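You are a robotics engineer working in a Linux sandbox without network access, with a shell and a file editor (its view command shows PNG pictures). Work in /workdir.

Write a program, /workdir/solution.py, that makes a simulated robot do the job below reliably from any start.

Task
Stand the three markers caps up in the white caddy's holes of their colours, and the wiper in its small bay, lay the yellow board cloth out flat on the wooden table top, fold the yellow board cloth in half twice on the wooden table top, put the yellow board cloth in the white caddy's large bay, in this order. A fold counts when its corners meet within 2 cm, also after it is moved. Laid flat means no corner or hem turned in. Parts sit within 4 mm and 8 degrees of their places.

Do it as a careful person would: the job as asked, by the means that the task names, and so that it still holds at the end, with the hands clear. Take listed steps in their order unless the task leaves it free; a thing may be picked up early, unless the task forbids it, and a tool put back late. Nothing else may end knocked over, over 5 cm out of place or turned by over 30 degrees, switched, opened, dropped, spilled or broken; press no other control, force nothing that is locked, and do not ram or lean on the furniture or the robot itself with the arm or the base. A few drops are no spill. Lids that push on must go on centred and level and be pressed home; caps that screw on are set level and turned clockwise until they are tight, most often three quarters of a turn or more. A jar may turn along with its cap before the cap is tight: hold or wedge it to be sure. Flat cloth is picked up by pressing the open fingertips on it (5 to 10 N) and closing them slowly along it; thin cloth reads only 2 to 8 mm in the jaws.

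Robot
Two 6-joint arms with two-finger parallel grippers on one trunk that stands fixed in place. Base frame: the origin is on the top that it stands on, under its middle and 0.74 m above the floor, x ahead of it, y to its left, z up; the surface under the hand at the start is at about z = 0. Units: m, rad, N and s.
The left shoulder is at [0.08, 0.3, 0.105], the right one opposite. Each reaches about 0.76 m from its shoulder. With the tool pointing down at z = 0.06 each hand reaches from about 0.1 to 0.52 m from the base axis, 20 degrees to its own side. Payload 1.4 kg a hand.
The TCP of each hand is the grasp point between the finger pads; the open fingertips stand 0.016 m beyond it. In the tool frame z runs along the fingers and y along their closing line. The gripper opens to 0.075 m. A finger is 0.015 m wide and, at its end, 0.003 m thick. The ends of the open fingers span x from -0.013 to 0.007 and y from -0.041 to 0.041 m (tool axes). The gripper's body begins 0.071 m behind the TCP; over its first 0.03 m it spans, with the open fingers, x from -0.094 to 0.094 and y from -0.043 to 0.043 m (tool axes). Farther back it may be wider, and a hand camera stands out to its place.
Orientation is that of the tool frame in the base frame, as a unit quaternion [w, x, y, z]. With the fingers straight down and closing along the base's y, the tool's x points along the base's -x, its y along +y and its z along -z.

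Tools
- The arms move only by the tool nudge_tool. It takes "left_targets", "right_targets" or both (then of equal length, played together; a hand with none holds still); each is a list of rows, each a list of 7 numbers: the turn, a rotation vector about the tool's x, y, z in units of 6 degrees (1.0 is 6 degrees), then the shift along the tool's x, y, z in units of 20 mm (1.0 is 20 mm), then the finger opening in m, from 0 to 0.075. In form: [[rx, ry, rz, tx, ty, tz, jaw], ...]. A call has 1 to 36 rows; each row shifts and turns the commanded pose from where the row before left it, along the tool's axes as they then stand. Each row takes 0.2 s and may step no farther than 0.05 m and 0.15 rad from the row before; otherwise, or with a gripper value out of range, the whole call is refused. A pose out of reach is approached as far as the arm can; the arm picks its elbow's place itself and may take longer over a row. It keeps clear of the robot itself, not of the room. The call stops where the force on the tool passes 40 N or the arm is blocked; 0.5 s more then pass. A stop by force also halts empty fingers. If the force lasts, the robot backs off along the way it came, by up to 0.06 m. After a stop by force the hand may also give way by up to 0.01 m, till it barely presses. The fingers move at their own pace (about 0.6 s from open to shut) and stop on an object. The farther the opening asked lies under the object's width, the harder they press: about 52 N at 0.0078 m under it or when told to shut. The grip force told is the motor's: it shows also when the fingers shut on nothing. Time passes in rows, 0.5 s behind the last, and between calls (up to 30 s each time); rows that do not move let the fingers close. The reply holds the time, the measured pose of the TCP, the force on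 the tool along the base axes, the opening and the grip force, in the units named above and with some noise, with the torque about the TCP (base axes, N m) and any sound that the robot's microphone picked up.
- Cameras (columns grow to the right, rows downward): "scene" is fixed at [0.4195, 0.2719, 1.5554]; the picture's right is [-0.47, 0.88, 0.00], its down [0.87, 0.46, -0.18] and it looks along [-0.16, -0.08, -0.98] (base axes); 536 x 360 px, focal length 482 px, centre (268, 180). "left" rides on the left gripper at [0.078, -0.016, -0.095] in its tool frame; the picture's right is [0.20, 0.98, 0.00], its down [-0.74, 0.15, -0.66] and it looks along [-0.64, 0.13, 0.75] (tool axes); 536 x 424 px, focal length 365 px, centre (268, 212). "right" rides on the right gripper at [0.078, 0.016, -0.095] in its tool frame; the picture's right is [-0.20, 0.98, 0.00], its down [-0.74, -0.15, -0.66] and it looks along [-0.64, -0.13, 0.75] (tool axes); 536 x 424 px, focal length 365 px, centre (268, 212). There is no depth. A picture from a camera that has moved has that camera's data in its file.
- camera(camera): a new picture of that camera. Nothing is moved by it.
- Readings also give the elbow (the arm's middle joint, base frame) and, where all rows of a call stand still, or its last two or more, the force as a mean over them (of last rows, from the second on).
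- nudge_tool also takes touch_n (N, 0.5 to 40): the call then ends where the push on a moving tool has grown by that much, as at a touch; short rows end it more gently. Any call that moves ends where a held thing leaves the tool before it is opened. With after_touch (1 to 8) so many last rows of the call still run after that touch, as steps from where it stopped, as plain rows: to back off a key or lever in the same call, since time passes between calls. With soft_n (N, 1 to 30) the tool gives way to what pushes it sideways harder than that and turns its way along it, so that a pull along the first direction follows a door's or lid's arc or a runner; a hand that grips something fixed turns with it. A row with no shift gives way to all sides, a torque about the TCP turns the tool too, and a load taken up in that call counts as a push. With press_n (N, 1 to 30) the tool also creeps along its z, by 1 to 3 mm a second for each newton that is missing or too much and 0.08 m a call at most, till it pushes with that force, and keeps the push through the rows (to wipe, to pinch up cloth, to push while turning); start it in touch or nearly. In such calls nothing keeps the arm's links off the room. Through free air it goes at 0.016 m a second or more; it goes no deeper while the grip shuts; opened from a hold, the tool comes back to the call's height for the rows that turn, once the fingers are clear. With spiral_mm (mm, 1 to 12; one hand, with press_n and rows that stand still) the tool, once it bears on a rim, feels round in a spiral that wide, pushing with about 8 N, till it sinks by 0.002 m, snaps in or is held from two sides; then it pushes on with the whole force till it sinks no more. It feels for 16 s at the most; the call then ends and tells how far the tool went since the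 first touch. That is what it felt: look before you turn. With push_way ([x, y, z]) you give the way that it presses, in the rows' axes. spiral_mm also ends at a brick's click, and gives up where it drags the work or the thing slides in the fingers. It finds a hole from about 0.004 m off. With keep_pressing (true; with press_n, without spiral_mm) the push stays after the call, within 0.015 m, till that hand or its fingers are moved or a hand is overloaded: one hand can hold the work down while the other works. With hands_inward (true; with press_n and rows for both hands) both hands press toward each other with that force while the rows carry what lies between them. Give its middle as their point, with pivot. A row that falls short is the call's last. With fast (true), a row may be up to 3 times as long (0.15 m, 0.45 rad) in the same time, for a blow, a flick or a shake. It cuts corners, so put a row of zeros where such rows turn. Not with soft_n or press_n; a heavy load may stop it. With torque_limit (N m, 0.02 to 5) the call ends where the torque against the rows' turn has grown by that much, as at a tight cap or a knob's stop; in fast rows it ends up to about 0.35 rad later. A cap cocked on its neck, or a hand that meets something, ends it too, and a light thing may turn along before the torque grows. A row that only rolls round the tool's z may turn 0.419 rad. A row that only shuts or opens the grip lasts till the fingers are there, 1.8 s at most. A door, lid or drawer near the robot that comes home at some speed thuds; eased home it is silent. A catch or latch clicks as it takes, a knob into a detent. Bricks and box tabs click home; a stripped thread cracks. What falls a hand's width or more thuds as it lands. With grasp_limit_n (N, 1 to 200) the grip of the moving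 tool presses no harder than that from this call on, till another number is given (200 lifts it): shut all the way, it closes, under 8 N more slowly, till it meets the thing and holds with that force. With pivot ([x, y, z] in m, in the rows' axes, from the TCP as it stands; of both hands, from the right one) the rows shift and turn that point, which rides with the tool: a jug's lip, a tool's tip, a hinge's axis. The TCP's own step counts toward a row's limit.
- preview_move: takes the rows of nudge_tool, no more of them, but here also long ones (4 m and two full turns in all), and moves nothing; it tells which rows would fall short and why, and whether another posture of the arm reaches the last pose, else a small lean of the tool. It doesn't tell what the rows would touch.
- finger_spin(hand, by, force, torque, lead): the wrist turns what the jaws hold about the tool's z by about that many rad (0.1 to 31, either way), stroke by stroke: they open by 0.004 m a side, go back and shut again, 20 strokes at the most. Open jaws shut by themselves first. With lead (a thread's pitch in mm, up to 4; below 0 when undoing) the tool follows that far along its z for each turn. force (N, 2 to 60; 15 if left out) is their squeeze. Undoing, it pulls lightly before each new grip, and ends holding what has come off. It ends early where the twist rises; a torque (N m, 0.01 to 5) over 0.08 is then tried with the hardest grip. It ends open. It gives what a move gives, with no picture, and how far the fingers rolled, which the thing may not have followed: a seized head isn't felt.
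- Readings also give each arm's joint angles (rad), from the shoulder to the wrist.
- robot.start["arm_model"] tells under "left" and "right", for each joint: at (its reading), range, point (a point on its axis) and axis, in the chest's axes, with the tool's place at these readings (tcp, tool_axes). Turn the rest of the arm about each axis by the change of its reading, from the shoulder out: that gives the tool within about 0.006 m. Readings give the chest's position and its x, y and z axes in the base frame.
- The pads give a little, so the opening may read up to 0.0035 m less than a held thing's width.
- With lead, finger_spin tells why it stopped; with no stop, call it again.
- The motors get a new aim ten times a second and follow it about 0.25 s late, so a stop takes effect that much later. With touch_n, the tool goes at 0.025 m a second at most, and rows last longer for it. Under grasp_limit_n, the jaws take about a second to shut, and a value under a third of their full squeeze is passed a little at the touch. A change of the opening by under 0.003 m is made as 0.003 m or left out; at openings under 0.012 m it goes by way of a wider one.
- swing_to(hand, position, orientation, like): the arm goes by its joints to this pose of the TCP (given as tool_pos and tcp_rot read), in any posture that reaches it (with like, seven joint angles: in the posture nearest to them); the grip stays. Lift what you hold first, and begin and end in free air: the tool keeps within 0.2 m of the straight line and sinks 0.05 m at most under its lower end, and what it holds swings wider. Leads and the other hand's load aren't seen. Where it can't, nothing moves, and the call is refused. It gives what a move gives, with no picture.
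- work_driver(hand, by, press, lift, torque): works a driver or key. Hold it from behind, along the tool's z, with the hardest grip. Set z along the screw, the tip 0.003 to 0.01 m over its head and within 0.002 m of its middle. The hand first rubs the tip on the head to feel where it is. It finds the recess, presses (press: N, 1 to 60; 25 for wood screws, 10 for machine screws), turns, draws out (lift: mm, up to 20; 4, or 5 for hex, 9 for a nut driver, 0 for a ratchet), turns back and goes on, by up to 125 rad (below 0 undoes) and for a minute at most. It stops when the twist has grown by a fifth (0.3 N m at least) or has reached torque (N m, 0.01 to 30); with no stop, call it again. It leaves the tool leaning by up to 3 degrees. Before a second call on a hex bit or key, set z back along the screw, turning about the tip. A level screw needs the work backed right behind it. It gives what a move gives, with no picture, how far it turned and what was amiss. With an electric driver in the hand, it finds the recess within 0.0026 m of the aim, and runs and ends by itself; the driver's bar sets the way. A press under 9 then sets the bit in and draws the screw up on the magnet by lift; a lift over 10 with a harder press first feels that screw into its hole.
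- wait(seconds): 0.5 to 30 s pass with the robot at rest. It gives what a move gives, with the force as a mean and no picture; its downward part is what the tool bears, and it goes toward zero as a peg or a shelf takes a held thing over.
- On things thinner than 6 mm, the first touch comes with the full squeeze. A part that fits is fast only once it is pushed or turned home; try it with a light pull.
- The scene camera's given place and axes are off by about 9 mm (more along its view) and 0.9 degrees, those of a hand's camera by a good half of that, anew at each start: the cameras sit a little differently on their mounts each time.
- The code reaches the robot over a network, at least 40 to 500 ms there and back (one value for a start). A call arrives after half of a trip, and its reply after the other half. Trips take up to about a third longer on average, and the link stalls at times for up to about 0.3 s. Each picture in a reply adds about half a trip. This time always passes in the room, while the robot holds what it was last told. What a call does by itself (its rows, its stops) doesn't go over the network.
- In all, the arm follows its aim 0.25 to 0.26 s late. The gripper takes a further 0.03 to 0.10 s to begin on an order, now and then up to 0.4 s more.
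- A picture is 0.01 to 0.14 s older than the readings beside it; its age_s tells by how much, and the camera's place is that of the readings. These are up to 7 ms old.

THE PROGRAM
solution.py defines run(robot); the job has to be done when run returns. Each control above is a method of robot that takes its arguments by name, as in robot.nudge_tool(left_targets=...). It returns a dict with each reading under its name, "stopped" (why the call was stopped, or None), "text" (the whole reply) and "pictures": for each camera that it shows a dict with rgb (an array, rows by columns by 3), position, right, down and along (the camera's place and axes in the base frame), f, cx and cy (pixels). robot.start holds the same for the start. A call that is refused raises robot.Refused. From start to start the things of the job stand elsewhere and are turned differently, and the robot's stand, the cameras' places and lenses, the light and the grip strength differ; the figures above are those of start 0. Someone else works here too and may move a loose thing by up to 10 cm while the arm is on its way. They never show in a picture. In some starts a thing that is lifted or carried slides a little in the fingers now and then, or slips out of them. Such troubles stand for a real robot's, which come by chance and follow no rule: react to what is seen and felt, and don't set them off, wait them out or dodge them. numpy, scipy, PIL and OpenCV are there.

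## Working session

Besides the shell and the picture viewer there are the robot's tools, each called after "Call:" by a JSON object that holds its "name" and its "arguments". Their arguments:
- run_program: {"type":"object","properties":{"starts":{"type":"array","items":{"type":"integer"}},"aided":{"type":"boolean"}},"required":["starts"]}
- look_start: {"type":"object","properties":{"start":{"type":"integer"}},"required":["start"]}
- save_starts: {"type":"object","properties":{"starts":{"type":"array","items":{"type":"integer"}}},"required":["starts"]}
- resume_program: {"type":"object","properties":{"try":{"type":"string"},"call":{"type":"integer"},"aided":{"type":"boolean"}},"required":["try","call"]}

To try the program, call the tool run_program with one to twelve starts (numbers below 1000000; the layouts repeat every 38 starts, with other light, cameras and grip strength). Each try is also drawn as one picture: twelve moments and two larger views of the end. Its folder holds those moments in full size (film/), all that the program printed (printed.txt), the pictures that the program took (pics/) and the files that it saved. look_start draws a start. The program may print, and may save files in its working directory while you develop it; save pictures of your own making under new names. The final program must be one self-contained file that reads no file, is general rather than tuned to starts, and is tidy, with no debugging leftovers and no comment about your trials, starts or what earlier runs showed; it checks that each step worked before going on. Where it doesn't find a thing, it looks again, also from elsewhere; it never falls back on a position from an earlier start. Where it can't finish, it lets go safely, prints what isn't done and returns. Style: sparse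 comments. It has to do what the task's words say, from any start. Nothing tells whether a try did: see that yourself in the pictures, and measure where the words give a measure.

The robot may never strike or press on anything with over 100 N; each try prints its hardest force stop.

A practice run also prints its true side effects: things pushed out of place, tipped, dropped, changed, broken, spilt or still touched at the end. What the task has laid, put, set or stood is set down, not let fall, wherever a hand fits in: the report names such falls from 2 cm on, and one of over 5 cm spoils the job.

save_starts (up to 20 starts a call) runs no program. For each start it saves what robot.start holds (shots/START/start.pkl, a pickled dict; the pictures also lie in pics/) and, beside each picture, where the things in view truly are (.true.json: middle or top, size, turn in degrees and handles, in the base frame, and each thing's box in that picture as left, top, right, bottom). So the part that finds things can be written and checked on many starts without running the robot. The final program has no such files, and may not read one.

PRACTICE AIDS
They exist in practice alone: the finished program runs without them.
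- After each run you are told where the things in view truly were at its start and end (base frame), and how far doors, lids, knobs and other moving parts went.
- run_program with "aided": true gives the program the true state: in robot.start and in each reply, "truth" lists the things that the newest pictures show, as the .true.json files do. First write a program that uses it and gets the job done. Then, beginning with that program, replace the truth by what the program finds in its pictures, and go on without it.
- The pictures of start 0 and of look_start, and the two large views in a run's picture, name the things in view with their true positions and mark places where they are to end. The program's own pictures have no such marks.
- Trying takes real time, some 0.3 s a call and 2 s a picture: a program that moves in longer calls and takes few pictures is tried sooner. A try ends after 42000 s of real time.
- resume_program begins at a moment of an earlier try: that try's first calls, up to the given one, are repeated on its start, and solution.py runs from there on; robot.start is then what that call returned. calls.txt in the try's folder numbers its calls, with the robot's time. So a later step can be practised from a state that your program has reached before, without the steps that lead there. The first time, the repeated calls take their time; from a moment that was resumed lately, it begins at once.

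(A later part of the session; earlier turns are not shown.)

```bash
cd /workdir; cat dev/dbgc.py; grep -v 'SCOOP\|CLOSEUP' runs/080_start106/log.txt | cut -c1-260 | sed -n 1,140p
```

```text
def mm(x): return (np.array(x) * 1000).round().astype(int).tolist()
def spy(cls, name, before=None, after=None):
    f = getattr(cls, name)
    def g(self, *a, **k):
        if before: before(self, *a, **k)
        try: r = f(self, *a, **k)
        except Failed as e:
            if not hasattr(e, 'told'): e.told = 1; log('  !!', name, e)
            raise
        if after: after(self, r, *a, **k)
        return r
    setattr(cls, name, g)
def stage(name):
    def before(self, *a, **k):
        log('==', name, 'call', COUNT['call'], time.strftime('%H:%M:%S'))
        save_state(self.bench, 'state%d.pkl' % COUNT['call'])
        pickle.dump((name, getattr(self, 'spot', 0), getattr(self, 'table_edge', 0), [(type(x).__name__, vars(x)) if hasattr(x, '__dict__') else (None, x) for x in a if name != 'lay']), open('stage%d.pkl' % COUNT['call'], 'wb'))
    return before
for _n in ('unfurl', 'spread', 'lay', 'smooth', 'fold_once', 'fold_again', 'stow', 'slide', 'set_down'): spy(Cloth, _n, stage(_n))
spy(Cloth, 'find_spot', None, lambda s, r: log('  spot', mm(s.spot), s.table_edge))
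spy(Cloth, 'fold_over')
spy(Outline, 'cover', None, lambda s, r, *a: (T(BENCH[0], 'halfway'), log('  cover %.2f' % r)))
spy(Hands, 'sight', None, lambda s, r, arm, c, *a: (log('  SIGHT', arm.side[0], COUNT['call'], 'tips', mm(tips_of(arm)), 'corner', mm(r), 'moved', mm(r - c)), T(s.bench, 'sight')))
def told_quad(s, q, *a): log('  quad %.2f' % q.share, mm(q.corners[:, :2]), mm(q.lengths), 'dents', mm(q.dents), 'blunts', mm(q.blunts), np.degrees(q.skews).astype(int))
_quad = Outline.quad; spy(Outline, 'quad', None, told_quad)
spy(Hands, 'measure', None, lambda s, o, *a: (T(s.bench, 'measured'), log('  share %.2f' % o.share)))
spy(Hands, 'find_tip', None, lambda s, c, *a: (T(s.bench, 'tip'), log('  tip', desc(c))))
spy(Outline, 'edge', None, lambda s, p, near, *a: log('  sight', mm(near), p is not None and mm(p - near)))
_hanging_tip = hanging_tip
def hanging_tip(view, line):
    r = _hanging_tip(view, line); log('  hanging', mm(line), r and (mm(r[0]), mm(r[1]))); return r
spy(Hands, 'close_on', lambda s, arm, tip, best, jam: (T(s.bench, 'hang'), log('  close_on', mm(tip), int(np.degrees(best)))), lambda s, r, arm, *a: log('  closed_on', int(np.degrees(r)), 'lean', int(np.degrees(np.linalg.norm(tilt_of(arm)))), mm(arm.width)))
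spy(Hands, 'hover', None, lambda s, r, *a: T(s.bench, 'hover'))
spy(Hands, 'catch', None, lambda s, r, arm, *a: (s.bench.look(arm), T(s.bench, 'caught')))
spy(Hands, 'pinch', None, lambda s, r, grasps, *a, **k: ([s.bench.look(arm) for arm in grasps], T(s.bench, 'closed'), log('  pressed', [mm(g.point) for g in grasps.values()])) if PEEK else None)
spy(Hands, 'carry', None, lambda s, r, routes, *a: S(s.bench, 'high') if PEEK and max(tips_of(arm)[2] for arm in routes) > 0.25 else None); spy(Cloth, 'fold_again')
PEEK = True
for _n in ('pick_marker', 'move_marker', 'press_home', 'insert_marker', 'pick_wiper', 'seat_wiper', 'put_back'): spy(Parts, _n, stage(_n))
for _n in ('marker_stands', 'wiper_sits'): spy(Parts, _n, None, lambda s, r, *a: log('  check', r))
spy(Bench, 'survey'); spy(Bench, 'search'); spy(Cloth, 'put_away', stage('put_away'))
BENCH = []
_init = Bench.__init__
def bench_init(self, robot):
    _init(self, robot); BENCH[:] = [self]
    if robot.start['clock'] < 0.01: pickle.dump(robot.start, open('start.pkl', 'wb'))
Bench.__init__ = bench_init
def resume(robot, run, call):
    bench = restore(robot, run, 'state%d.pkl' % call); name, spot, edge, a = pickle.load(open(f'/workdir/runs/{run}/stage{call}.pkl', 'rb'))
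    cloth = Cloth(bench); cloth.spot, cloth.table_edge = spot, edge
    def thaw(kind, x):
        if kind is None: return x
        o = object.__new__(globals()[kind]); vars(o).update(x); return o
    return cloth, [thaw(*x) for x in a]
VARIANT over=6 22:06:08
1 t1.6 r5 [ 258.2 -282.6  141. ] w75.0 g0 f3 roll-0.1   
2 t3.4 l6 [273.4 150.6 125. ] w75.0 g0 f1 roll-0.2   
3 camera left
4 camera scene
   cal [] [[0.0, 0.0, 0.0, 0.0, 0.0, 0.0], [0.0, 0.0, 0.0, 0.0, 0.0, 0.0]] [312.8 684.3   0. ] 2
5 t7.0 l13 [238.6 522.8 205.3] w75.0 g0 f-0 roll28.6   
6 camera left
   cal [] [[0.0, 0.0, -0.0, -0.1, 0.5, -0.0], [-0.0, 0.0, -0.0, -0.0, -0.0, -0.0]] [296.7 661.6  -0. ] 2
   fit 6 caddy_edges 0.96 313 [292.4 657.9  -7.5] [-0.9  4.9 -0.6]
7 t10.2 l11 [220.  507.7 151.1] w75.0 g0 f-1 roll31.0   
8 camera left
   cal [0.1] [[0.0, -0.2, -0.1, -2.5, 0.3, 2.3], [0.0, 0.0, -0.0, -0.0, 0.0, -0.0]] [300.4 664.6   0.7] 2
   fit 8 caddy_edges 0.97 325 [300.9 664.8   1. ] [ 0.1 -0.4 -0.3]
9 t12.9 l8 [168.6 663.2 154.6] w75.0 g0 f-3 roll9.9   
10 camera left
   cal [0.6 0.7] [[0.0, 0.2, -0.3, -1.9, 0.8, 3.2], [0.0, -0.0, 0.0, -0.0, -0.0, -0.0]] [299.  665.2   1.5] 2
   fit 10 caddy_edges 0.95 262 [300.2 665.    1.4] [ 0.3 -0.1  0.3]
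11 t17.3 l17 [210.9 660.9 129.9] w75.0 g0 f-0 roll1.3   
12 camera left
   cal [0.7 0.6 0.4] [[0.0, 0.2, -0.4, -1.9, 0.9, 3.5], [-0.0, -0.0, -0.0, 0.0, -0.0, 0.0]] [299.3 665.3   1.5] 2
   fit 12 caddy_edges 0.98 178 [299.6 664.9   1. ] [0.9 0.  0.4]
13 t20.3 l10 [ 91.9 643.5 157.3] w75.0 g0 f0 roll-44.3   
14 camera left
   cal [0.6 0.5 0.5 0.8] [[0.0, 0.4, -0.5, -2.0, 0.8, 3.6], [0.0, -0.0, -0.0, -0.0, -0.0, -0.0]] [299.4 666.3   1.4] 2
   fit 14 caddy_edges 0.99 144 [300.1 666.2   1.8] [ 0.4 -0.2  0.7]
15 t23.5 l11 [ 83.9 649.1 250.9] w75.0 g0 f1 roll-29.1   
16 camera left
   cal [0.7 0.5 0.4 0.8 0.3] [[0.0, 0.5, -0.5, -2.1, 0.8, 3.6], [0.0, -0.0, 0.0, -0.0, 0.0, 0.0]] [299.3 666.8   1.4] 2
   fit 16 caddy_edges 0.94 187 [300.4 667.2   0.7] [0.6 0.3 0.5]
17 t26.5 r10 [220.5  43.1 125.3] w75.0 g0 f-3 roll-0.3   
18 camera right
   cal [0.7 0.5 0.5 0.8 0.4 0.7] [[0.0, 0.6, -0.5, -2.1, 0.8, 3.7], [-0.0, -0.0, -0.0, -0.0, 0.0, 0.0]] [299.2 667.    1.3] 4
19 t31.1 r16 [347.  226.2 271.5] w75.0 g0 f-3 roll-41.1   
20 camera right
   cal [0.7 0.5 0.5 0.8 0.4 0.7] [[0.0, 0.6, -0.5, -2.1, 0.8, 3.7], [0.0, 0.0, 0.1, 0.8, -0.5, -0.4]] [299.4 667.1   1.3] 4
   fit 20 caddy_edges 0.99 345 [302.8 663.6   9.2] [ 0.1 -2.4  1. ]
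21 t33.2 r5 [374.7 224.9 210. ] w75.0 g0 f4 roll-44.9   
22 camera right
   cal [0.7 0.5 0.5 0.8 0.4 0.7 0.4] [[0.1, 0.6, -0.5, -2.1, 0.8, 3.6], [-0.0, 0.6, 0.4, 1.5, -1.4, 1.9]] [299.7 664.8   2.2] 4
   fit 22 caddy_edges 0.88 306 [299.5 665.2   5. ] [0.7 0.1 0.4]
23 t35.5 r4 [395.3 237.1 227. ] w75.0 g0 f2 roll-51.7   
24 camera right
   cal [0.7 0.5 0.5 0.7 0.4 0.7 0.5 0.4] [[0.3, 0.6, -0.5, -2.1, 0.8, 3.6], [0.1, 0.6, 0.4, 1.4, -1.1, 2.1]] [300.8 664.8   2.2] 4
   fit 24 caddy_edges 0.91 318 [300.9 666.    3.7] [ 0.4 -0.1  0.3]
25 t42.4 r29 [235.  259.6 187.5] w75.0 g0 f-0 roll52.6   
26 camera right
   cal [0.7 0.5 0.5 0.7 0.4 0.7 0.5 0.4 0.3] [[0.3, 0.6, -0.5, -2.1, 0.8, 3.6], [0.2, 0.7, 0.5, 1.3, -0.9, 2.1]] [301.  665.1   2.2] 4
   fit 26 caddy_edges 0.97 339 [301.  665.    2.1] [0.1 0.2 0. ]
27 t47.0 r17 [ 259.9 -281.5  141.2] w75.0 g0 f3 roll0.1   
   cal [0.7 0.5 0.5 0.7 0.5 0.7 0.4 0.5 0.4 0.5] [[0.3, 0.6, -0.5, -2.1, 0.8, 3.6], [0.1, 0.8, 0.4, 1.2, -1.0, 2.1]] [301.1 665.5   2.5] 4
   fit 6 caddy_edges 0.96 313 [301.3 665.    3.5] [0.2 0.1 0.4]
   fit 8 caddy_edges 0.96 323 [299.9 665.7   2.5] [0.4 0.2 0.2]
   fit 10 caddy_edges 0.94 261 [301.7 665.7   2.3] [ 0.3 -0.1  0.1]
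   fit 12 caddy_edges 0.98 178 [300.4 665.5   1.5] [0.7 0.2 0. ]
   fit 14 caddy_edges 0.99 144 [301.  665.6   2.4] [ 0.4 -0.   0.3]
   fit 16 caddy_edges 0.94 187 [302.  665.7   2. ] [0.5 0.2 0.1]
   fit 20 caddy_edges 0.99 345 [301.3 664.1   1.7] [0.2 0.  0.2]
   fit 22 caddy_edges 0.87 304 [301.2 665.2   3.2] [0.5 0.2 0.3]
   fit 24 caddy_edges 0.92 319 [301.2 666.2   3.4] [ 0.5 -0.   0.2]
   fit 26 caddy_edges 0.97 338 [300.8 665.3   2.9] [0.3 0.2 0.1]
   cal [0.6 0.8 0.5 0.6 0.4 0.9 0.5 0.5 0.4 0.5] [[0.3, 0.5, -0.3, -2.2, 0.7, 3.5], [0.1, 0.7, 0.4, 1.3, -1.0, 1.9]] [301.4 664.8   2.2] 4
== pick_marker call 27 22:06:57
28 t53.6 l25 [343.1 417.  123.6] w75.0 g0 f1 roll0.0   
29 camera left
   fit 29 marker_edges 0.87 105 [461.5 433.    8.7] [  0.   -0.  178.2]
30 t55.8 l7 [366.1 435.7  48. ] w36.0 g0 f1 roll0.3   
31 camera left
   fit 31 marker_edges 0.93 113 [460.6 434.7   8.3] [  1.9  -0.  179. ]
32 t57.5 l5 [362.9 436.2  38.6] w36.0 g0 f-0 roll0.2   
   miss 1.0 dz -1.0
33 t59.0 l4 [364.  436.5  20.4] w36.0 g0 f3 roll0.3 {'touch_n': 6}  
34 t60.0 l1 [363.6 436.4  19.9] w18.4 g56 f0 roll0.0   
== insert_marker call 34 22:07:09
35 t66.5 l29 [161.7 721.5 169.3] w18.4 g56 f0 roll0.0   
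36 camera left
   fit 36 marker_edges 0.82 47 [-87.8  -0.6  42.1] [ 0.  20.   0.2]
   fit 36 caddy_edges 0.95 176 [301.1 662.6   3.2] [0.3 0.2 0.4]
   miss 2.0 dz 11.5
37 t68.2 l5 [160.1 720.6 159.5] w18.4 g56 f0 roll0.1   
   miss 1.3 dz 1.7
38 t69.8 l5 [160.1 719.2 158.7] w18.4 g56 f1 roll0.4   
   miss 0.8 dz 0.9
39 camera left
   fit 39 marker_edges 0.81 46 [-88.3  -0.7  42.1] [ 0.  19.7  0.3]
   fit 39 caddy_edges 0.94 181 [301.3 662.2   3.3] [0.3 0.2 0.4]
   miss 0.9 dz 0.3
40 t73.6 l8 [159.3 720.3 108.1] w18.4 g56 f-1 roll0.1 {'touch_n': 5} stopped in row 8 (left hand): the force on the tool changed by as much 
41 t74.6 l1 [159.5 719.6 107.2] w46.4 g0 f-1 roll0.6   
42 t76.1 l4 [160.4 719.9 175.1] w46.4 g0 f-0 roll0.8   
43 camera left
   fit 43 marker_edges 0.50 60 [172.8 721.8  11.8] [  1.3 -90.7  -0.9]
  check True
== pick_marker call 43 22:07:30
44 t82.5 l28 [315.6 271.6 127. ] w75.0 g0 f-0 roll-0.3   
45 camera left
   fit 45 marker_edges 0.86 104 [440.1 265.8   7.9] [  -0.1   -0.  -174.9]
46 t84.5 l6 [342.6 257.2  45.7] w36.0 g0 f2 roll0.3   
47 camera left
   fit 47 marker_edges 0.93 113 [438.8 265.6   7.7] [  -2.3   -0.1 -174.8]
48 t86.2 l5 [341.5 256.6  39.1] w36.0 g0 f0 roll0.2   
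   miss 1.0 dz -0.3
49 t87.7 l4 [343.  257.   18.7] w36.0 g0 f2 roll0.2 {'touch_n': 6}  
50 t88.7 l1 [343.  257.1  18.9] w18.4 g56 f2 roll0.2   
== insert_marker call 50 22:07:42
51 t95.6 l31 [161.9 663.9 169.4] w18.4 g56 f0 roll-0.1   
52 camera left
   fit 52 marker_edges 0.84 48 [-87.6  -0.3  41.5] [ 0. 20.  0.]
   fit 52 caddy_edges 0.90 171 [301.7 661.9   2.9] [0.1 0.1 0.5]
   miss 4.9 dz 12.7
53 t96.5 l1 [155.4 661.8 159.7] w18.4 g56 f0 roll-1.1   
54 t98.1 l5 [161.  658.5 159.3] w18.4 g56 f0 roll-0.9   
   miss 2.1 dz 2.6
55 t100.1 l5 [162.4 658.5 155.5] w18.4 g56 f-0 roll0.2   
   miss 1.0 dz -1.2
56 t101.7 l5 [162.6 661.3 158.9] w18.4 g56 f-0 roll-0.6   
   miss 3.1 dz 2.2
57 t103.3 l5 [161.6 658.9 157.9] w18.4 g56 f0 roll-0.2   
   miss 0.6 dz 1.2
58 camera left
   fit 58 marker_edges 0.80 45 [-87.6  -0.6  41.5] [ 0.  20.   0.2]
   fit 58 caddy_edges 0.87 170 [303.3 660.7   2.5] [0.  0.2 0.2]
   miss 2.5 dz 1.4
59 t105.0 l5 [164.4 658.2 157.5] w18.4 g56 f0 roll0.4   
   miss 1.5 dz 1.0
60 t106.6 l5 [163.1 658.5 155.5] w18.4 g56 f-0 roll0.5   
   miss 0.6 dz -1.0
61 camera left
   fit 61 marker_edges 0.84 47 [-87.7  -0.6  41.5] [ 0.  20.   0.2]
   fit 61 caddy_edges 0.86 172 [303.2 660.2   2.6] [0.  0.2 0.1]
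   miss 0.2 dz -1.2
62 t109.6 l8 [163.4 659.5 106.2] w18.4 g56 f1 roll-0.0 {'touch_n': 5}  
63 t110.6 l1 [163.6 658.6 103.2] w46.4 g0 f-0 roll0.5   
64 t112.0 l4 [165.4 656.9 168. ] w46.4 g0 f-1 roll1.3   
65 camera left
   fit 65 marker_edges 0.38 46 [168.5 665.5   6.9] [  0.5 -88.8  -0.1]
  check True
== pick_marker call 65 22:08:13
66 t118.0 l26 [351.5 367.2 122.7] w75.0 g0 f-1 roll0.3   
67 camera left
```

```bash
cd /workdir; for s in 106 107; do echo; echo S$s; grep -n '^== \|  quad\|!!\|spot' runs/080_start$s/log.txt | sed -n '/put_away/,$p' | grep -v '== lay\|== spread' | cut -d: -f2- | cut -c1-190 | sed 's/, /,/g' | head -70; done
```

```text
S106
== put_away call 108 22:09:33
  spot [336,122,0] 0.5
  quad 0.29 [[80,465],[121,356],[310,396],[230,517]] [116,192,145,159] dents [11,25,23,24] blunts [5,18,22,30] [ 1  9 21 14]
== unfurl call 120 22:09:48
  quad 0.83 [[201,285],[190,27],[407,-46],[481,213]] [258,228,269,289] dents [16,4,7,29] blunts [2,12,2,14] [12 16  2  1]
  quad 0.97 [[204,249],[213,-5],[502,3],[493,294]] [255,289,292,292] dents [3,3,8,24] blunts [7,1,11,1] [7 0 0 7]
== smooth call 191 22:15:47
  quad 0.97 [[180,231],[196,-30],[487,-7],[469,286]] [262,292,293,295] dents [4,3,3,25] blunts [1,2,5,3] [7 0 1 7]
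  quad 0.97 [[200,255],[199,-25],[494,-34],[501,243]] [280,295,278,301] dents [12,2,5,16] blunts [4,4,4,7] [1 1 0 0]
== smooth call 227 22:18:03
  quad 0.99 [[196,270],[188,-24],[483,-26],[489,247]] [294,296,274,294] dents [6,2,6,17] blunts [4,2,8,7] [2 1 0 3]
  quad 0.99 [[200,267],[207,-25],[497,-16],[495,263]] [292,290,279,295] dents [2,1,6,14] blunts [2,1,5,5] [2 0 1 1]
== smooth call 270 22:20:24
  quad 0.98 [[179,252],[191,-41],[485,-19],[473,255]] [294,294,274,294] dents [3,4,4,17] blunts [4,2,1,8] [1 2 1 1]
  quad 0.99 [[218,266],[198,-21],[492,-40],[514,245]] [287,294,286,297] dents [5,2,6,10] blunts [2,1,5,10] [0 0 0 0]
  quad 0.98 [[205,265],[199,-22],[491,-30],[500,252]] [288,293,282,295] dents [6,2,6,11] blunts [4,4,5,6] [1 0 0 0]
== smooth call 326 22:24:15
  quad 0.99 [[192,265],[190,-26],[486,-24],[486,254]] [291,297,278,294] dents [6,1,4,14] blunts [4,1,6,2] [1 0 0 2]
  quad 0.98 [[198,264],[199,-19],[494,-18],[493,265]] [283,295,283,295] dents [8,3,4,11] blunts [6,3,8,3] [0 0 0 0]
== smooth call 365 22:26:14
  quad 0.98 [[181,254],[190,-38],[487,-20],[473,255]] [292,297,275,293] dents [4,2,4,17] blunts [4,1,1,7] [1 1 0 2]
== unfurl call 381 22:27:02
  quad 0.56 [[208,260],[152,59],[467,110],[470,254]] [209,319,144,262] dents [25,9,9,6] blunts [5,3,6,1] [14 24 10  0]
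== unfurl call 424 22:31:12
  quad 0.56 [[209,264],[166,57],[452,109],[470,252]] [211,291,145,262] dents [17,11,5,9] blunts [5,37,7,2] [ 8 21 17  4]
== unfurl call 467 22:35:20
  quad 0.58 [[181,270],[163,59],[444,122],[446,273]] [212,288,151,265] dents [18,11,12,13] blunts [6,12,13,1] [ 5 17 13  1]
== unfurl call 512 22:39:40
  quad 0.92 [[190,296],[183,23],[444,7],[453,304]] [273,262,297,263] dents [23,3,8,7] blunts [3,5,4,2] [3 2 1 3]
== smooth call 565 22:44:09
  quad 0.98 [[180,288],[151,1],[443,3],[443,294]] [289,292,291,263] dents [21,5,7,5] blunts [4,1,4,3] [7 6 0 1]
  quad 0.98 [[202,258],[191,-26],[484,-36],[481,256]] [285,293,292,279] dents [7,3,13,6] blunts [5,3,3,5] [1 0 2 1]
== smooth call 611 22:46:15
  quad 0.97 [[200,273],[182,-11],[471,-28],[488,256]] [284,289,285,289] dents [7,2,8,11] blunts [4,2,3,7] [0 0 0 0]
== fold_once call 631 22:46:55
  quad 0.49 [[341,281],[323,-15],[469,-26],[488,273]] [296,147,300,147] dents [4,2,5,2] blunts [2,2,4,2] [0 0 0 0]
== fold_again call 668 22:48:23
  quad 0.26 [[335,124],[326,-26],[475,-31],[487,113]] [150,150,145,153] dents [5,6,3,3] blunts [4,10,7,5] [0 1 2 0]
== unfurl call 699 22:49:59
  quad 0.70 [[198,286],[197,24],[447,34],[485,216]] [262,251,186,295] dents [9,8,7,11] blunts [7,7,7,4] [13  2 13  1]
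  quad 0.77 [[201,254],[210,1],[448,-36],[489,193]] [254,240,233,294] dents [16,8,8,12] blunts [2,6,4,6] [14 10  1  1]
  quad 0.77 [[206,252],[208,1],[444,-47],[495,180]] [251,241,233,298] dents [9,5,7,14] blunts [7,5,6,6] [14 12  0  1]
== unfurl call 804 22:58:50
  quad 0.81 [[206,281],[213,16],[436,-16],[464,278]] [265,226,295,257] dents [18,3,12,6] blunts [3,16,6,6] [2 9 2 4]
  quad 0.95 [[222,263],[203,-20],[487,-12],[487,278]] [284,284,290,266] dents [14,4,9,7] blunts [6,2,3,5] [6 5 1 3]
== smooth call 869 23:04:03
  quad 0.96 [[200,253],[193,-36],[478,-12],[470,277]] [289,286,289,271] dents [14,5,9,7] blunts [5,4,10,7] [6 6 3 3]
  quad 0.95 [[215,256],[202,-22],[474,-53],[491,241]] [278,274,295,276] dents [10,4,16,7] blunts [8,8,4,6] [0 3 3 0]
== smooth call 910 23:05:55
  quad 0.97 [[207,290],[187,-4],[458,-37],[487,254]] [295,273,292,283] dents [8,4,13,7] blunts [6,6,4,7] [3 2 1 1]
  quad 0.94 [[221,261],[191,-14],[472,-20],[492,268]] [277,281,289,271] dents [14,7,11,6] blunts [7,3,9,6] [7 5 2 5]
== smooth call 956 23:07:41
  quad 0.96 [[197,239],[192,-51],[476,-16],[466,270]] [289,287,286,271] dents [16,6,9,7] blunts [7,3,12,5] [7 7 4 4]
  quad 0.96 [[219,259],[202,-22],[473,-56],[494,239]] [281,274,296,275] dents [11,4,15,4] blunts [4,10,3,1] [0 3 3 0]
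== smooth call 992 23:09:41
  quad 0.97 [[218,319],[173,38],[439,-31],[496,248]] [284,275,285,287] dents [8,10,8,6] blunts [2,9,2,7] [5 5 3 2]
  quad 0.96 [[244,266],[203,-18],[485,-25],[512,263]] [287,283,289,268] dents [21,5,12,5] blunts [5,5,6,7] [7 6 3 4]
== smooth call 1035 23:11:24
  quad 0.97 [[197,238],[190,-54],[472,-20],[465,270]] [292,284,290,270] dents [18,4,9,6] blunts [5,3,3,2] [8 8 5 5]
  quad 0.93 [[202,257],[206,-24],[473,-42],[481,251]] [281,268,294,279] dents [9,3,10,5] blunts [4,6,3,4] [2 4 2 0]
== smooth call 1071 23:13:15
  quad 0.97 [[200,288],[198,-4],[461,-34],[483,258]] [292,264,293,284] dents [15,5,11,3] blunts [7,3,3,5] [5 6 2 1]
== unfurl call 1092 23:13:59
  !! carry the cloth slipped out
== set_down call 1124 23:17:00
  quad 0.90 [[242,275],[168,12],[454,-21],[469,274]] [273,288,295,228] dents [21,5,7,6] blunts [8,9,5,9] [15  9  3  2]
  quad 0.90 [[183,253],[224,-17],[501,43],[429,327]] [273,283,293,257] dents [15,5,10,5] blunts [7,10,3,9] [7 3 2 2]
  quad 0.91 [[224,261],[199,-14],[483,-24],[484,268]] [275,284,292,260] dents [15,5,7,5] blunts [4,9,1,3] [6 3 1 1]
  quad 0.96 [[199,257],[210,-15],[499,-3],[488,284]] [272,290,288,290] dents [10,5,7,10] blunts [9,7,6,2] [2 0 0 2]
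== smooth call 1201 23:20:45

S107
== put_away call 117 22:10:01
  spot [334,120,0] 0.4980000000000005
  quad 0.31 [[79,464],[137,335],[308,394],[232,515]] [141,181,144,161] dents [8,7,30,33] blunts [6,21,16,17] [ 5  5 13 13]
== unfurl call 127 22:10:19
  quad 0.70 [[193,274],[144,71],[433,45],[484,237]] [209,290,199,294] dents [19,16,6,9] blunts [3,8,6,2] [6 8 9 7]
== unfurl call 175 22:16:01
  quad 0.83 [[209,296],[164,22],[386,-52],[468,236]] [277,233,299,265] dents [11,4,4,4] blunts [8,4,2,7] [3 9 2 2]
  quad 0.98 [[195,261],[210,-26],[492,-20],[489,275]] [287,282,295,295] dents [5,4,10,3] blunts [6,3,3,1] [0 1 0 2]
== smooth call 247 22:24:08
  quad 1.00 [[186,264],[195,-34],[484,-23],[479,271]] [298,289,294,293] dents [2,3,7,2] blunts [3,3,4,0] [0 0 1 0]
== fold_once call 267 22:24:52
  quad 0.49 [[338,274],[342,-24],[483,-20],[484,276]] [298,141,296,146] dents [2,2,4,1] blunts [2,3,4,7] [0 0 1 1]
== fold_again call 302 22:27:11
  quad 0.25 [[335,122],[344,-29],[483,-26],[500,120]] [151,139,147,164] dents [2,2,11,3] blunts [5,9,1,5] [3 2 7 5]
== stow call 331 22:29:44
  quad 0.26 [[275,724],[286,578],[431,583],[432,745]] [146,145,161,158] dents [1,3,7,4] blunts [4,1,6,3] [3 2 2 7]
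== slide call 352 22:31:09
  quad 0.26 [[277,730],[287,581],[430,586],[434,748]] [149,143,162,158] dents [2,2,7,3] blunts [4,1,5,4] [2 1 3 8]
== unfurl call 363 22:31:46
  !! unfurl the fingers closed on nothing
== set_down call 417 22:39:03
  quad 0.27 [[203,320],[167,97],[306,76],[292,296]] [227,141,220,92] dents [45,2,23,11] blunts [98,4,2,22] [ 6  0 12 19]
== unfurl call 434 22:39:42
  quad 0.68 [[195,258],[165,45],[367,-5],[463,246]] [215,208,268,268] dents [24,20,7,15] blunts [8,17,4,13] [ 5  5  7 18]
  quad 0.93 [[195,264],[217,-12],[473,-33],[480,258]] [277,257,291,286] dents [19,4,7,4] blunts [7,11,6,12] [5 9 3 0]
== smooth call 508 22:46:59
  quad 0.97 [[189,271],[215,-24],[474,-31],[476,255]] [296,259,286,287] dents [27,3,4,3] blunts [3,5,4,8] [8 6 1 2]
  quad 0.97 [[189,263],[208,-21],[490,-2],[472,292]] [285,282,294,285] dents [3,4,10,3] blunts [5,0,5,1] [1 0 0 2]
== smooth call 549 22:48:55
  quad 0.98 [[165,243],[195,-47],[479,-10],[455,279]] [292,286,290,293] dents [5,4,9,4] blunts [7,2,3,3] [1 1 2 2]
  quad 0.96 [[204,257],[203,-12],[470,-53],[487,241]] [269,270,294,283] dents [11,14,11,4] blunts [4,16,2,1] [2 8 5 0]
== smooth call 588 22:51:03
  quad 0.98 [[196,271],[195,-10],[463,-45],[481,248]] [281,270,294,286] dents [15,15,10,2] blunts [3,18,2,4] [4 7 3 1]
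  quad 0.97 [[195,264],[191,-17],[475,-10],[475,282]] [281,284,292,281] dents [8,5,9,3] blunts [10,3,4,3] [4 2 1 3]
== smooth call 637 22:53:53
  quad 0.98 [[174,253],[194,-40],[474,-13],[467,277]] [293,282,290,293] dents [4,4,11,5] blunts [7,3,4,3] [1 1 3 3]
  quad 0.97 [[204,261],[187,-18],[468,-53],[489,241]] [280,284,295,287] dents [4,7,10,4] blunts [3,9,8,3] [0 3 2 0]
== smooth call 676 22:56:14
  quad 0.99 [[191,258],[185,-31],[470,-49],[478,245]] [289,285,294,287] dents [5,5,9,6] blunts [1,9,5,3] [1 2 2 0]
== fold_once call 696 22:57:14
  quad 0.50 [[334,251],[323,-50],[468,-53],[480,243]] [301,146,296,146] dents [3,2,3,2] blunts [2,3,7,2] [0 1 1 0]
== fold_again call 733 22:59:50
  quad 0.25 [[324,75],[327,-58],[463,-71],[487,82]] [133,137,155,163] dents [1,17,6,3] blunts [4,21,15,4] [ 1  6  3 11]
== unfurl call 761 23:02:09
  quad 0.51 [[203,301],[169,19],[340,73],[426,161]] [284,179,123,263] dents [12,11,14,18] blunts [20,17,19,8] [25 24 61 11]
== unfurl call 814 23:07:58
  quad 0.84 [[197,279],[189,37],[406,-37],[463,250]] [242,230,293,267] dents [12,17,11,15] blunts [10,19,3,2] [ 4 17  7  4]
  quad 0.97 [[199,260],[202,-20],[493,4],[466,297]] [281,292,294,269] dents [18,3,8,6] blunts [4,4,3,1] [7 4 0 2]
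== smooth call 899 23:13:46
  quad 0.97 [[183,240],[194,-47],[481,-7],[449,286]] [287,290,295,270] dents [15,5,6,8] blunts [8,2,4,2] [7 5 1 3]
  quad 0.97 [[206,262],[207,-25],[475,-46],[490,245]] [287,268,291,284] dents [16,2,7,6] blunts [4,1,4,1] [3 4 1 0]
== smooth call 936 23:15:56
  quad 0.98 [[196,275],[187,-19],[466,-38],[481,248]] [293,279,287,286] dents [7,4,8,6] blunts [5,9,5,3] [3 2 0 2]
  quad 0.96 [[206,262],[191,-19],[478,-10],[480,286]] [281,287,296,275] dents [15,4,10,6] blunts [3,1,5,1] [8 4 2 5]
== smooth call 980 23:18:16
  quad 0.98 [[192,246],[187,-42],[474,-15],[465,278]] [289,288,293,274] dents [16,5,6,8] blunts [8,4,5,2] [7 6 3 4]
  quad 0.97 [[210,262],[205,-28],[470,-56],[495,235]] [290,267,292,286] dents [13,3,11,6] blunts [4,5,5,4] [4 5 1 0]
== smooth call 1019 23:20:17
  quad 0.98 [[193,267],[193,-26],[465,-47],[478,244]] [292,273,291,287] dents [15,5,8,4] blunts [4,4,4,4] [4 4 1 1]
  quad 0.94 [[203,263],[206,8],[487,2],[473,296]] [254,282,294,272] dents [15,13,11,5] blunts [4,7,2,3] [6 2 4 4]
== smooth call 1063 23:22:17
  quad 0.94 [[192,246],[210,-8],[488,1],[462,293]] [255,278,294,274] dents [17,11,12,6] blunts [4,8,4,2] [6 2 3 4]
  quad 0.98 [[204,264],[202,-28],[467,-49],[491,240]] [292,266,290,289] dents [12,2,9,6] blunts [2,5,5,2] [4 4 0 0]
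== smooth call 1104 23:23:59
  quad 0.98 [[196,281],[179,-12],[455,-39],[481,250]] [293,278,290,287] dents [4,6,11,5] blunts [1,9,4,4] [2 2 0 1]
== fold_once call 1124 23:24:48
  quad 0.50 [[336,265],[319,-33],[462,-39],[483,258]] [298,143,298,147] dents [1,3,5,1] blunts [2,2,6,2] [0 0 1 1]
== fold_again call 1159 23:26:49
  quad 0.26 [[327,99],[321,-38],[474,-45],[492,100]] [137,153,146,166] dents [2,11,11,4] blunts [3,14,9,1] [2 0 4 7]
== unfurl call 1188 23:28:41
```

```bash
cd /workdir; cat dev/dbg.py; cat dev/t50.py; grep -h '!!' runs/080_start*/log.txt | cut -c1-90 | sed 's/\[.*//' | sort | uniq -c | sort -rn
```

```text
import pickle, traceback, time
np.set_printoptions(linewidth=200, suppress=True, precision=4)
LOG = open('log.txt', 'w'); COUNT = dict(call=0, pic=0)
def log(*a): print(*a, file=LOG, flush=True)
_call = Body.call
def call(self, tool, **k):
    r = _call(self, tool, **k); COUNT['call'] += 1
    if tool == 'camera':
        COUNT['pic'] += 1; self.truth = r.get('truth'); log(COUNT['call'], 'camera', k['camera'])
    else:
        arms = [a for a in (self.left, self.right) if a.side + '_targets' in k]
        log(COUNT['call'], 't%.1f' % r['clock'], *[f"{a.side[0]}{len(k[a.side+'_targets'])} {(a.position*1000).round(1)} w{a.width*1000:.1f} g{r[a.side+'_grasp_force']:.0f} f{r[a.side+'_wrist_force'][2]:.0f} roll{np.degrees(a.pose[2,1]):.1f}" for a in arms], {n: v for n, v in k.items() if 'targets' not in n} or '', (r['stopped'] or '')[:70], '|'.join(l for l in r['text'].splitlines() if 'sound' in l or 'short' in l))
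    return r
Body.call = call
_look = Bench.look
VIEWS = []; KEEP = set()
class Packed:
    def __init__(s, rgb): s.data = cv2.imencode('.jpg', rgb, [cv2.IMWRITE_JPEG_QUALITY, 96, cv2.IMWRITE_JPEG_SAMPLING_FACTOR, cv2.IMWRITE_JPEG_SAMPLING_FACTOR_444])[1].tobytes()
    def __reduce__(s): return eval, ("__import__('cv2').imdecode(__import__('numpy').frombuffer(d, 'uint8'), 1)", dict(d=s.data))
def look(self, arm=None):
    v = _look(self, arm); v.n = COUNT['call']; v.fits = []
    VIEWS.append(dict(n=v.n, picture=dict(v.picture, rgb=Packed(v.picture['rgb'])), side=arm and arm.side, reply={k: x for k, x in self.body.reply.items() if k != 'pictures'}, camera=v.camera.pose, mount=arm and arm.mount, offsets=arm and arm.offsets, truth=self.body.truth, fits=v.fits, cast=self.casts['scene' if arm is None else arm.side]))
    return v
Bench.look = look
QUIET = []
def quiet(f):
    def g(view, *a, **k):
        QUIET.append(1); r = f(view, *a, **k); QUIET.pop()
        if not QUIET: note(view, r)
        return r
    return g
def note(v, f):
    v.fits.append((f.model.__name__, f.camera.pose, f.pose, f.share))
    log('   fit', v.n, f.model.__name__, '%.2f' % f.share, f.count, (f.pose[:3, 3] * 1000).round(1), np.degrees(rotvec(f.pose[:3, :3])).round(1))
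fit_caddy, held_marker = quiet(fit_caddy), quiet(held_marker)
_fit = Fit.__init__
def fit_init(self, sights, model, guess, spread, stages, pivot=None):
    _fit(self, sights, model, guess, spread, stages, pivot)
    v, c = sights[0]; self.model, self.camera = model, c
    if model is not ring_edges and hasattr(v, 'fits') and not QUIET:
        note(v, self)
Fit.__init__ = fit_init
_solve = Calibration.solve
def cal_solve(self):
    m = _solve(self); log('   cal', m.round(1), [np.degrees(a.offsets[:6]).round(1).tolist() for a in self.arms], (self.caddy[:3, 3] * 1000).round(1), len(self.tips)); return m
Calibration.solve = cal_solve
_miss = Body.miss
def miss(self, arm, goal):
    m = _miss(self, arm, goal); log('   miss %.1f dz %.1f' % (m * 1000, (arm.position[2] - goal[2, 3]) * 1000)); return m
Body.miss = miss
def save_state(bench, name='state.pkl'):
    robot, views = bench.body.robot, bench.views
    bench.body.robot = None; bench.views = []
    pickle.dump(dict(call=COUNT['call'], casts=bench.casts, caddy=bench.caddy, colours=bench.hole_colours, posts=bench.body.posts, arms={a.side: vars(a) for a in (bench.left, bench.right)}), open(name, 'wb'))
    bench.body.robot, bench.views = robot, views
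def guarded(f):
    def run(robot):
        try: f(robot)
        except Exception: print(traceback.format_exc()[-900:]); log(traceback.format_exc())
        pickle.dump([v for k, v in enumerate(VIEWS) if k < 330 or k > len(VIEWS) - 60 or v['n'] in KEEP], open('views.pkl', 'wb'))
    return run
def restore(robot, run, name='state.pkl'):
    S = pickle.load(open(f'/workdir/runs/{run}/{name}', 'rb')); now = robot.start
    first = pickle.load(open(f'/workdir/runs/{run}/start.pkl', 'rb')); pickle.dump(first, open('start.pkl', 'wb'))
    class Old: start = first
    bench = Bench(Old); bench.body.robot = robot
    for a in (bench.left, bench.right): vars(a).update(S['arms'][a.side]); a.offsets = np.r_[a.offsets, 0, 0, 0][:9]
    bench.casts, bench.caddy, bench.hole_colours, bench.body.posts = S['casts'], S['caddy'], S['colours'], S['posts']
    bench.body.call('wait', seconds=0.5); COUNT['call'] = S['call']; COUNT['call'] += 1
    return bench
def restore3(robot):
    bench = restore(robot, '011_start3'); c = pickle.load(open('/workdir/dev/cal3.pkl', 'rb'))
    for a, (o, m) in zip((bench.left, bench.right), c): a.offsets, a.mount = np.r_[o, 0, 0, 0], m
    bench.caddy = c[2]; bench.body.posts = [at_height(p, 0.139) for p in apply(c[2], HOLES)]
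    bench.casts['right'] = pickle.load(open('/workdir/runs/013_start3/views.pkl', 'rb'))[0]['cast']
    return bench
def T(bench, tag=''):
    t = [t for t in bench.body.truth or [] if 'cloth' in t['name']]
    log('  TRUTH', tag, t and [(np.array(t[0]['own_corners']) * 1000).astype(int).tolist(), t[0]['lies_open'], t[0]['top_z']])

def S(bench, tag=''):
    v = bench.look(); T(bench, tag); return v
def desc(c):
    return None if c is None else ((c.tip * 1000).astype(int)[:2], 'in', int(np.degrees(bearing(c.inward))), c.is_square)
def again(robot, run, name='state.pkl'):
    return restore(robot, run, name)
def variant():
    import fcntl
    with open('/workdir/dev/queue.txt', 'r+') as f:
        fcntl.flock(f, fcntl.LOCK_EX); lines = f.read().splitlines(); f.seek(0); f.truncate(); f.write('\n'.join(lines[1:]))
    log('VARIANT', lines[0], time.strftime('%H:%M:%S')); return eval('dict(%s)' % lines[0])
import re,glob,sys
for d in sorted(glob.glob(f'runs/{sys.argv[1]}_start*')):
    out=[]
    for l in open(d+'/log.txt'):
        m=re.match(r'== (\w+) (?:\w+ )?call (\d+)',l)
        if m and m[1] in('unfurl','lay','fold_once','fold_again','stow','set_down','trials'): out.append({'unfurl':'U','lay':'L','fold_once':'F1','fold_again':'F2','stow':'S','set_down':'x','trials':'T'}[m[1]])
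        m=re.match(r'VARIANT .*\'side\': (\d)',l)
        if m: out.append('s'+m[1])
        m=re.match(r'\s*TRUTH measured (.*)',l)
        if m and eval(m[1]): out.append('[%d]'%(100*eval(m[1])[1]))
    print(d[-7:],' '.join(out))
     11   !! put_away time
      9   !! carry the cloth slipped out
      8   !! carry the arm fell short
      6   !! catch the hanging corner was not caught
      3   !! hover the cloth has moved
      2   !! hover an arm was stopped on its way: the arm fell short
      2   !! fold_over a layer was left behind
      2   !! find_tip an arm was stopped on its way: the arm fell short
      1   !! unfurl the fingers closed on nothing
      1   !! seat_wiper the wiper did not go in
      1   !! search the cloth was not found
      1   !! carry stopped in row 2 (left hand): the arm was blocked (hand on the other arm); the 
```

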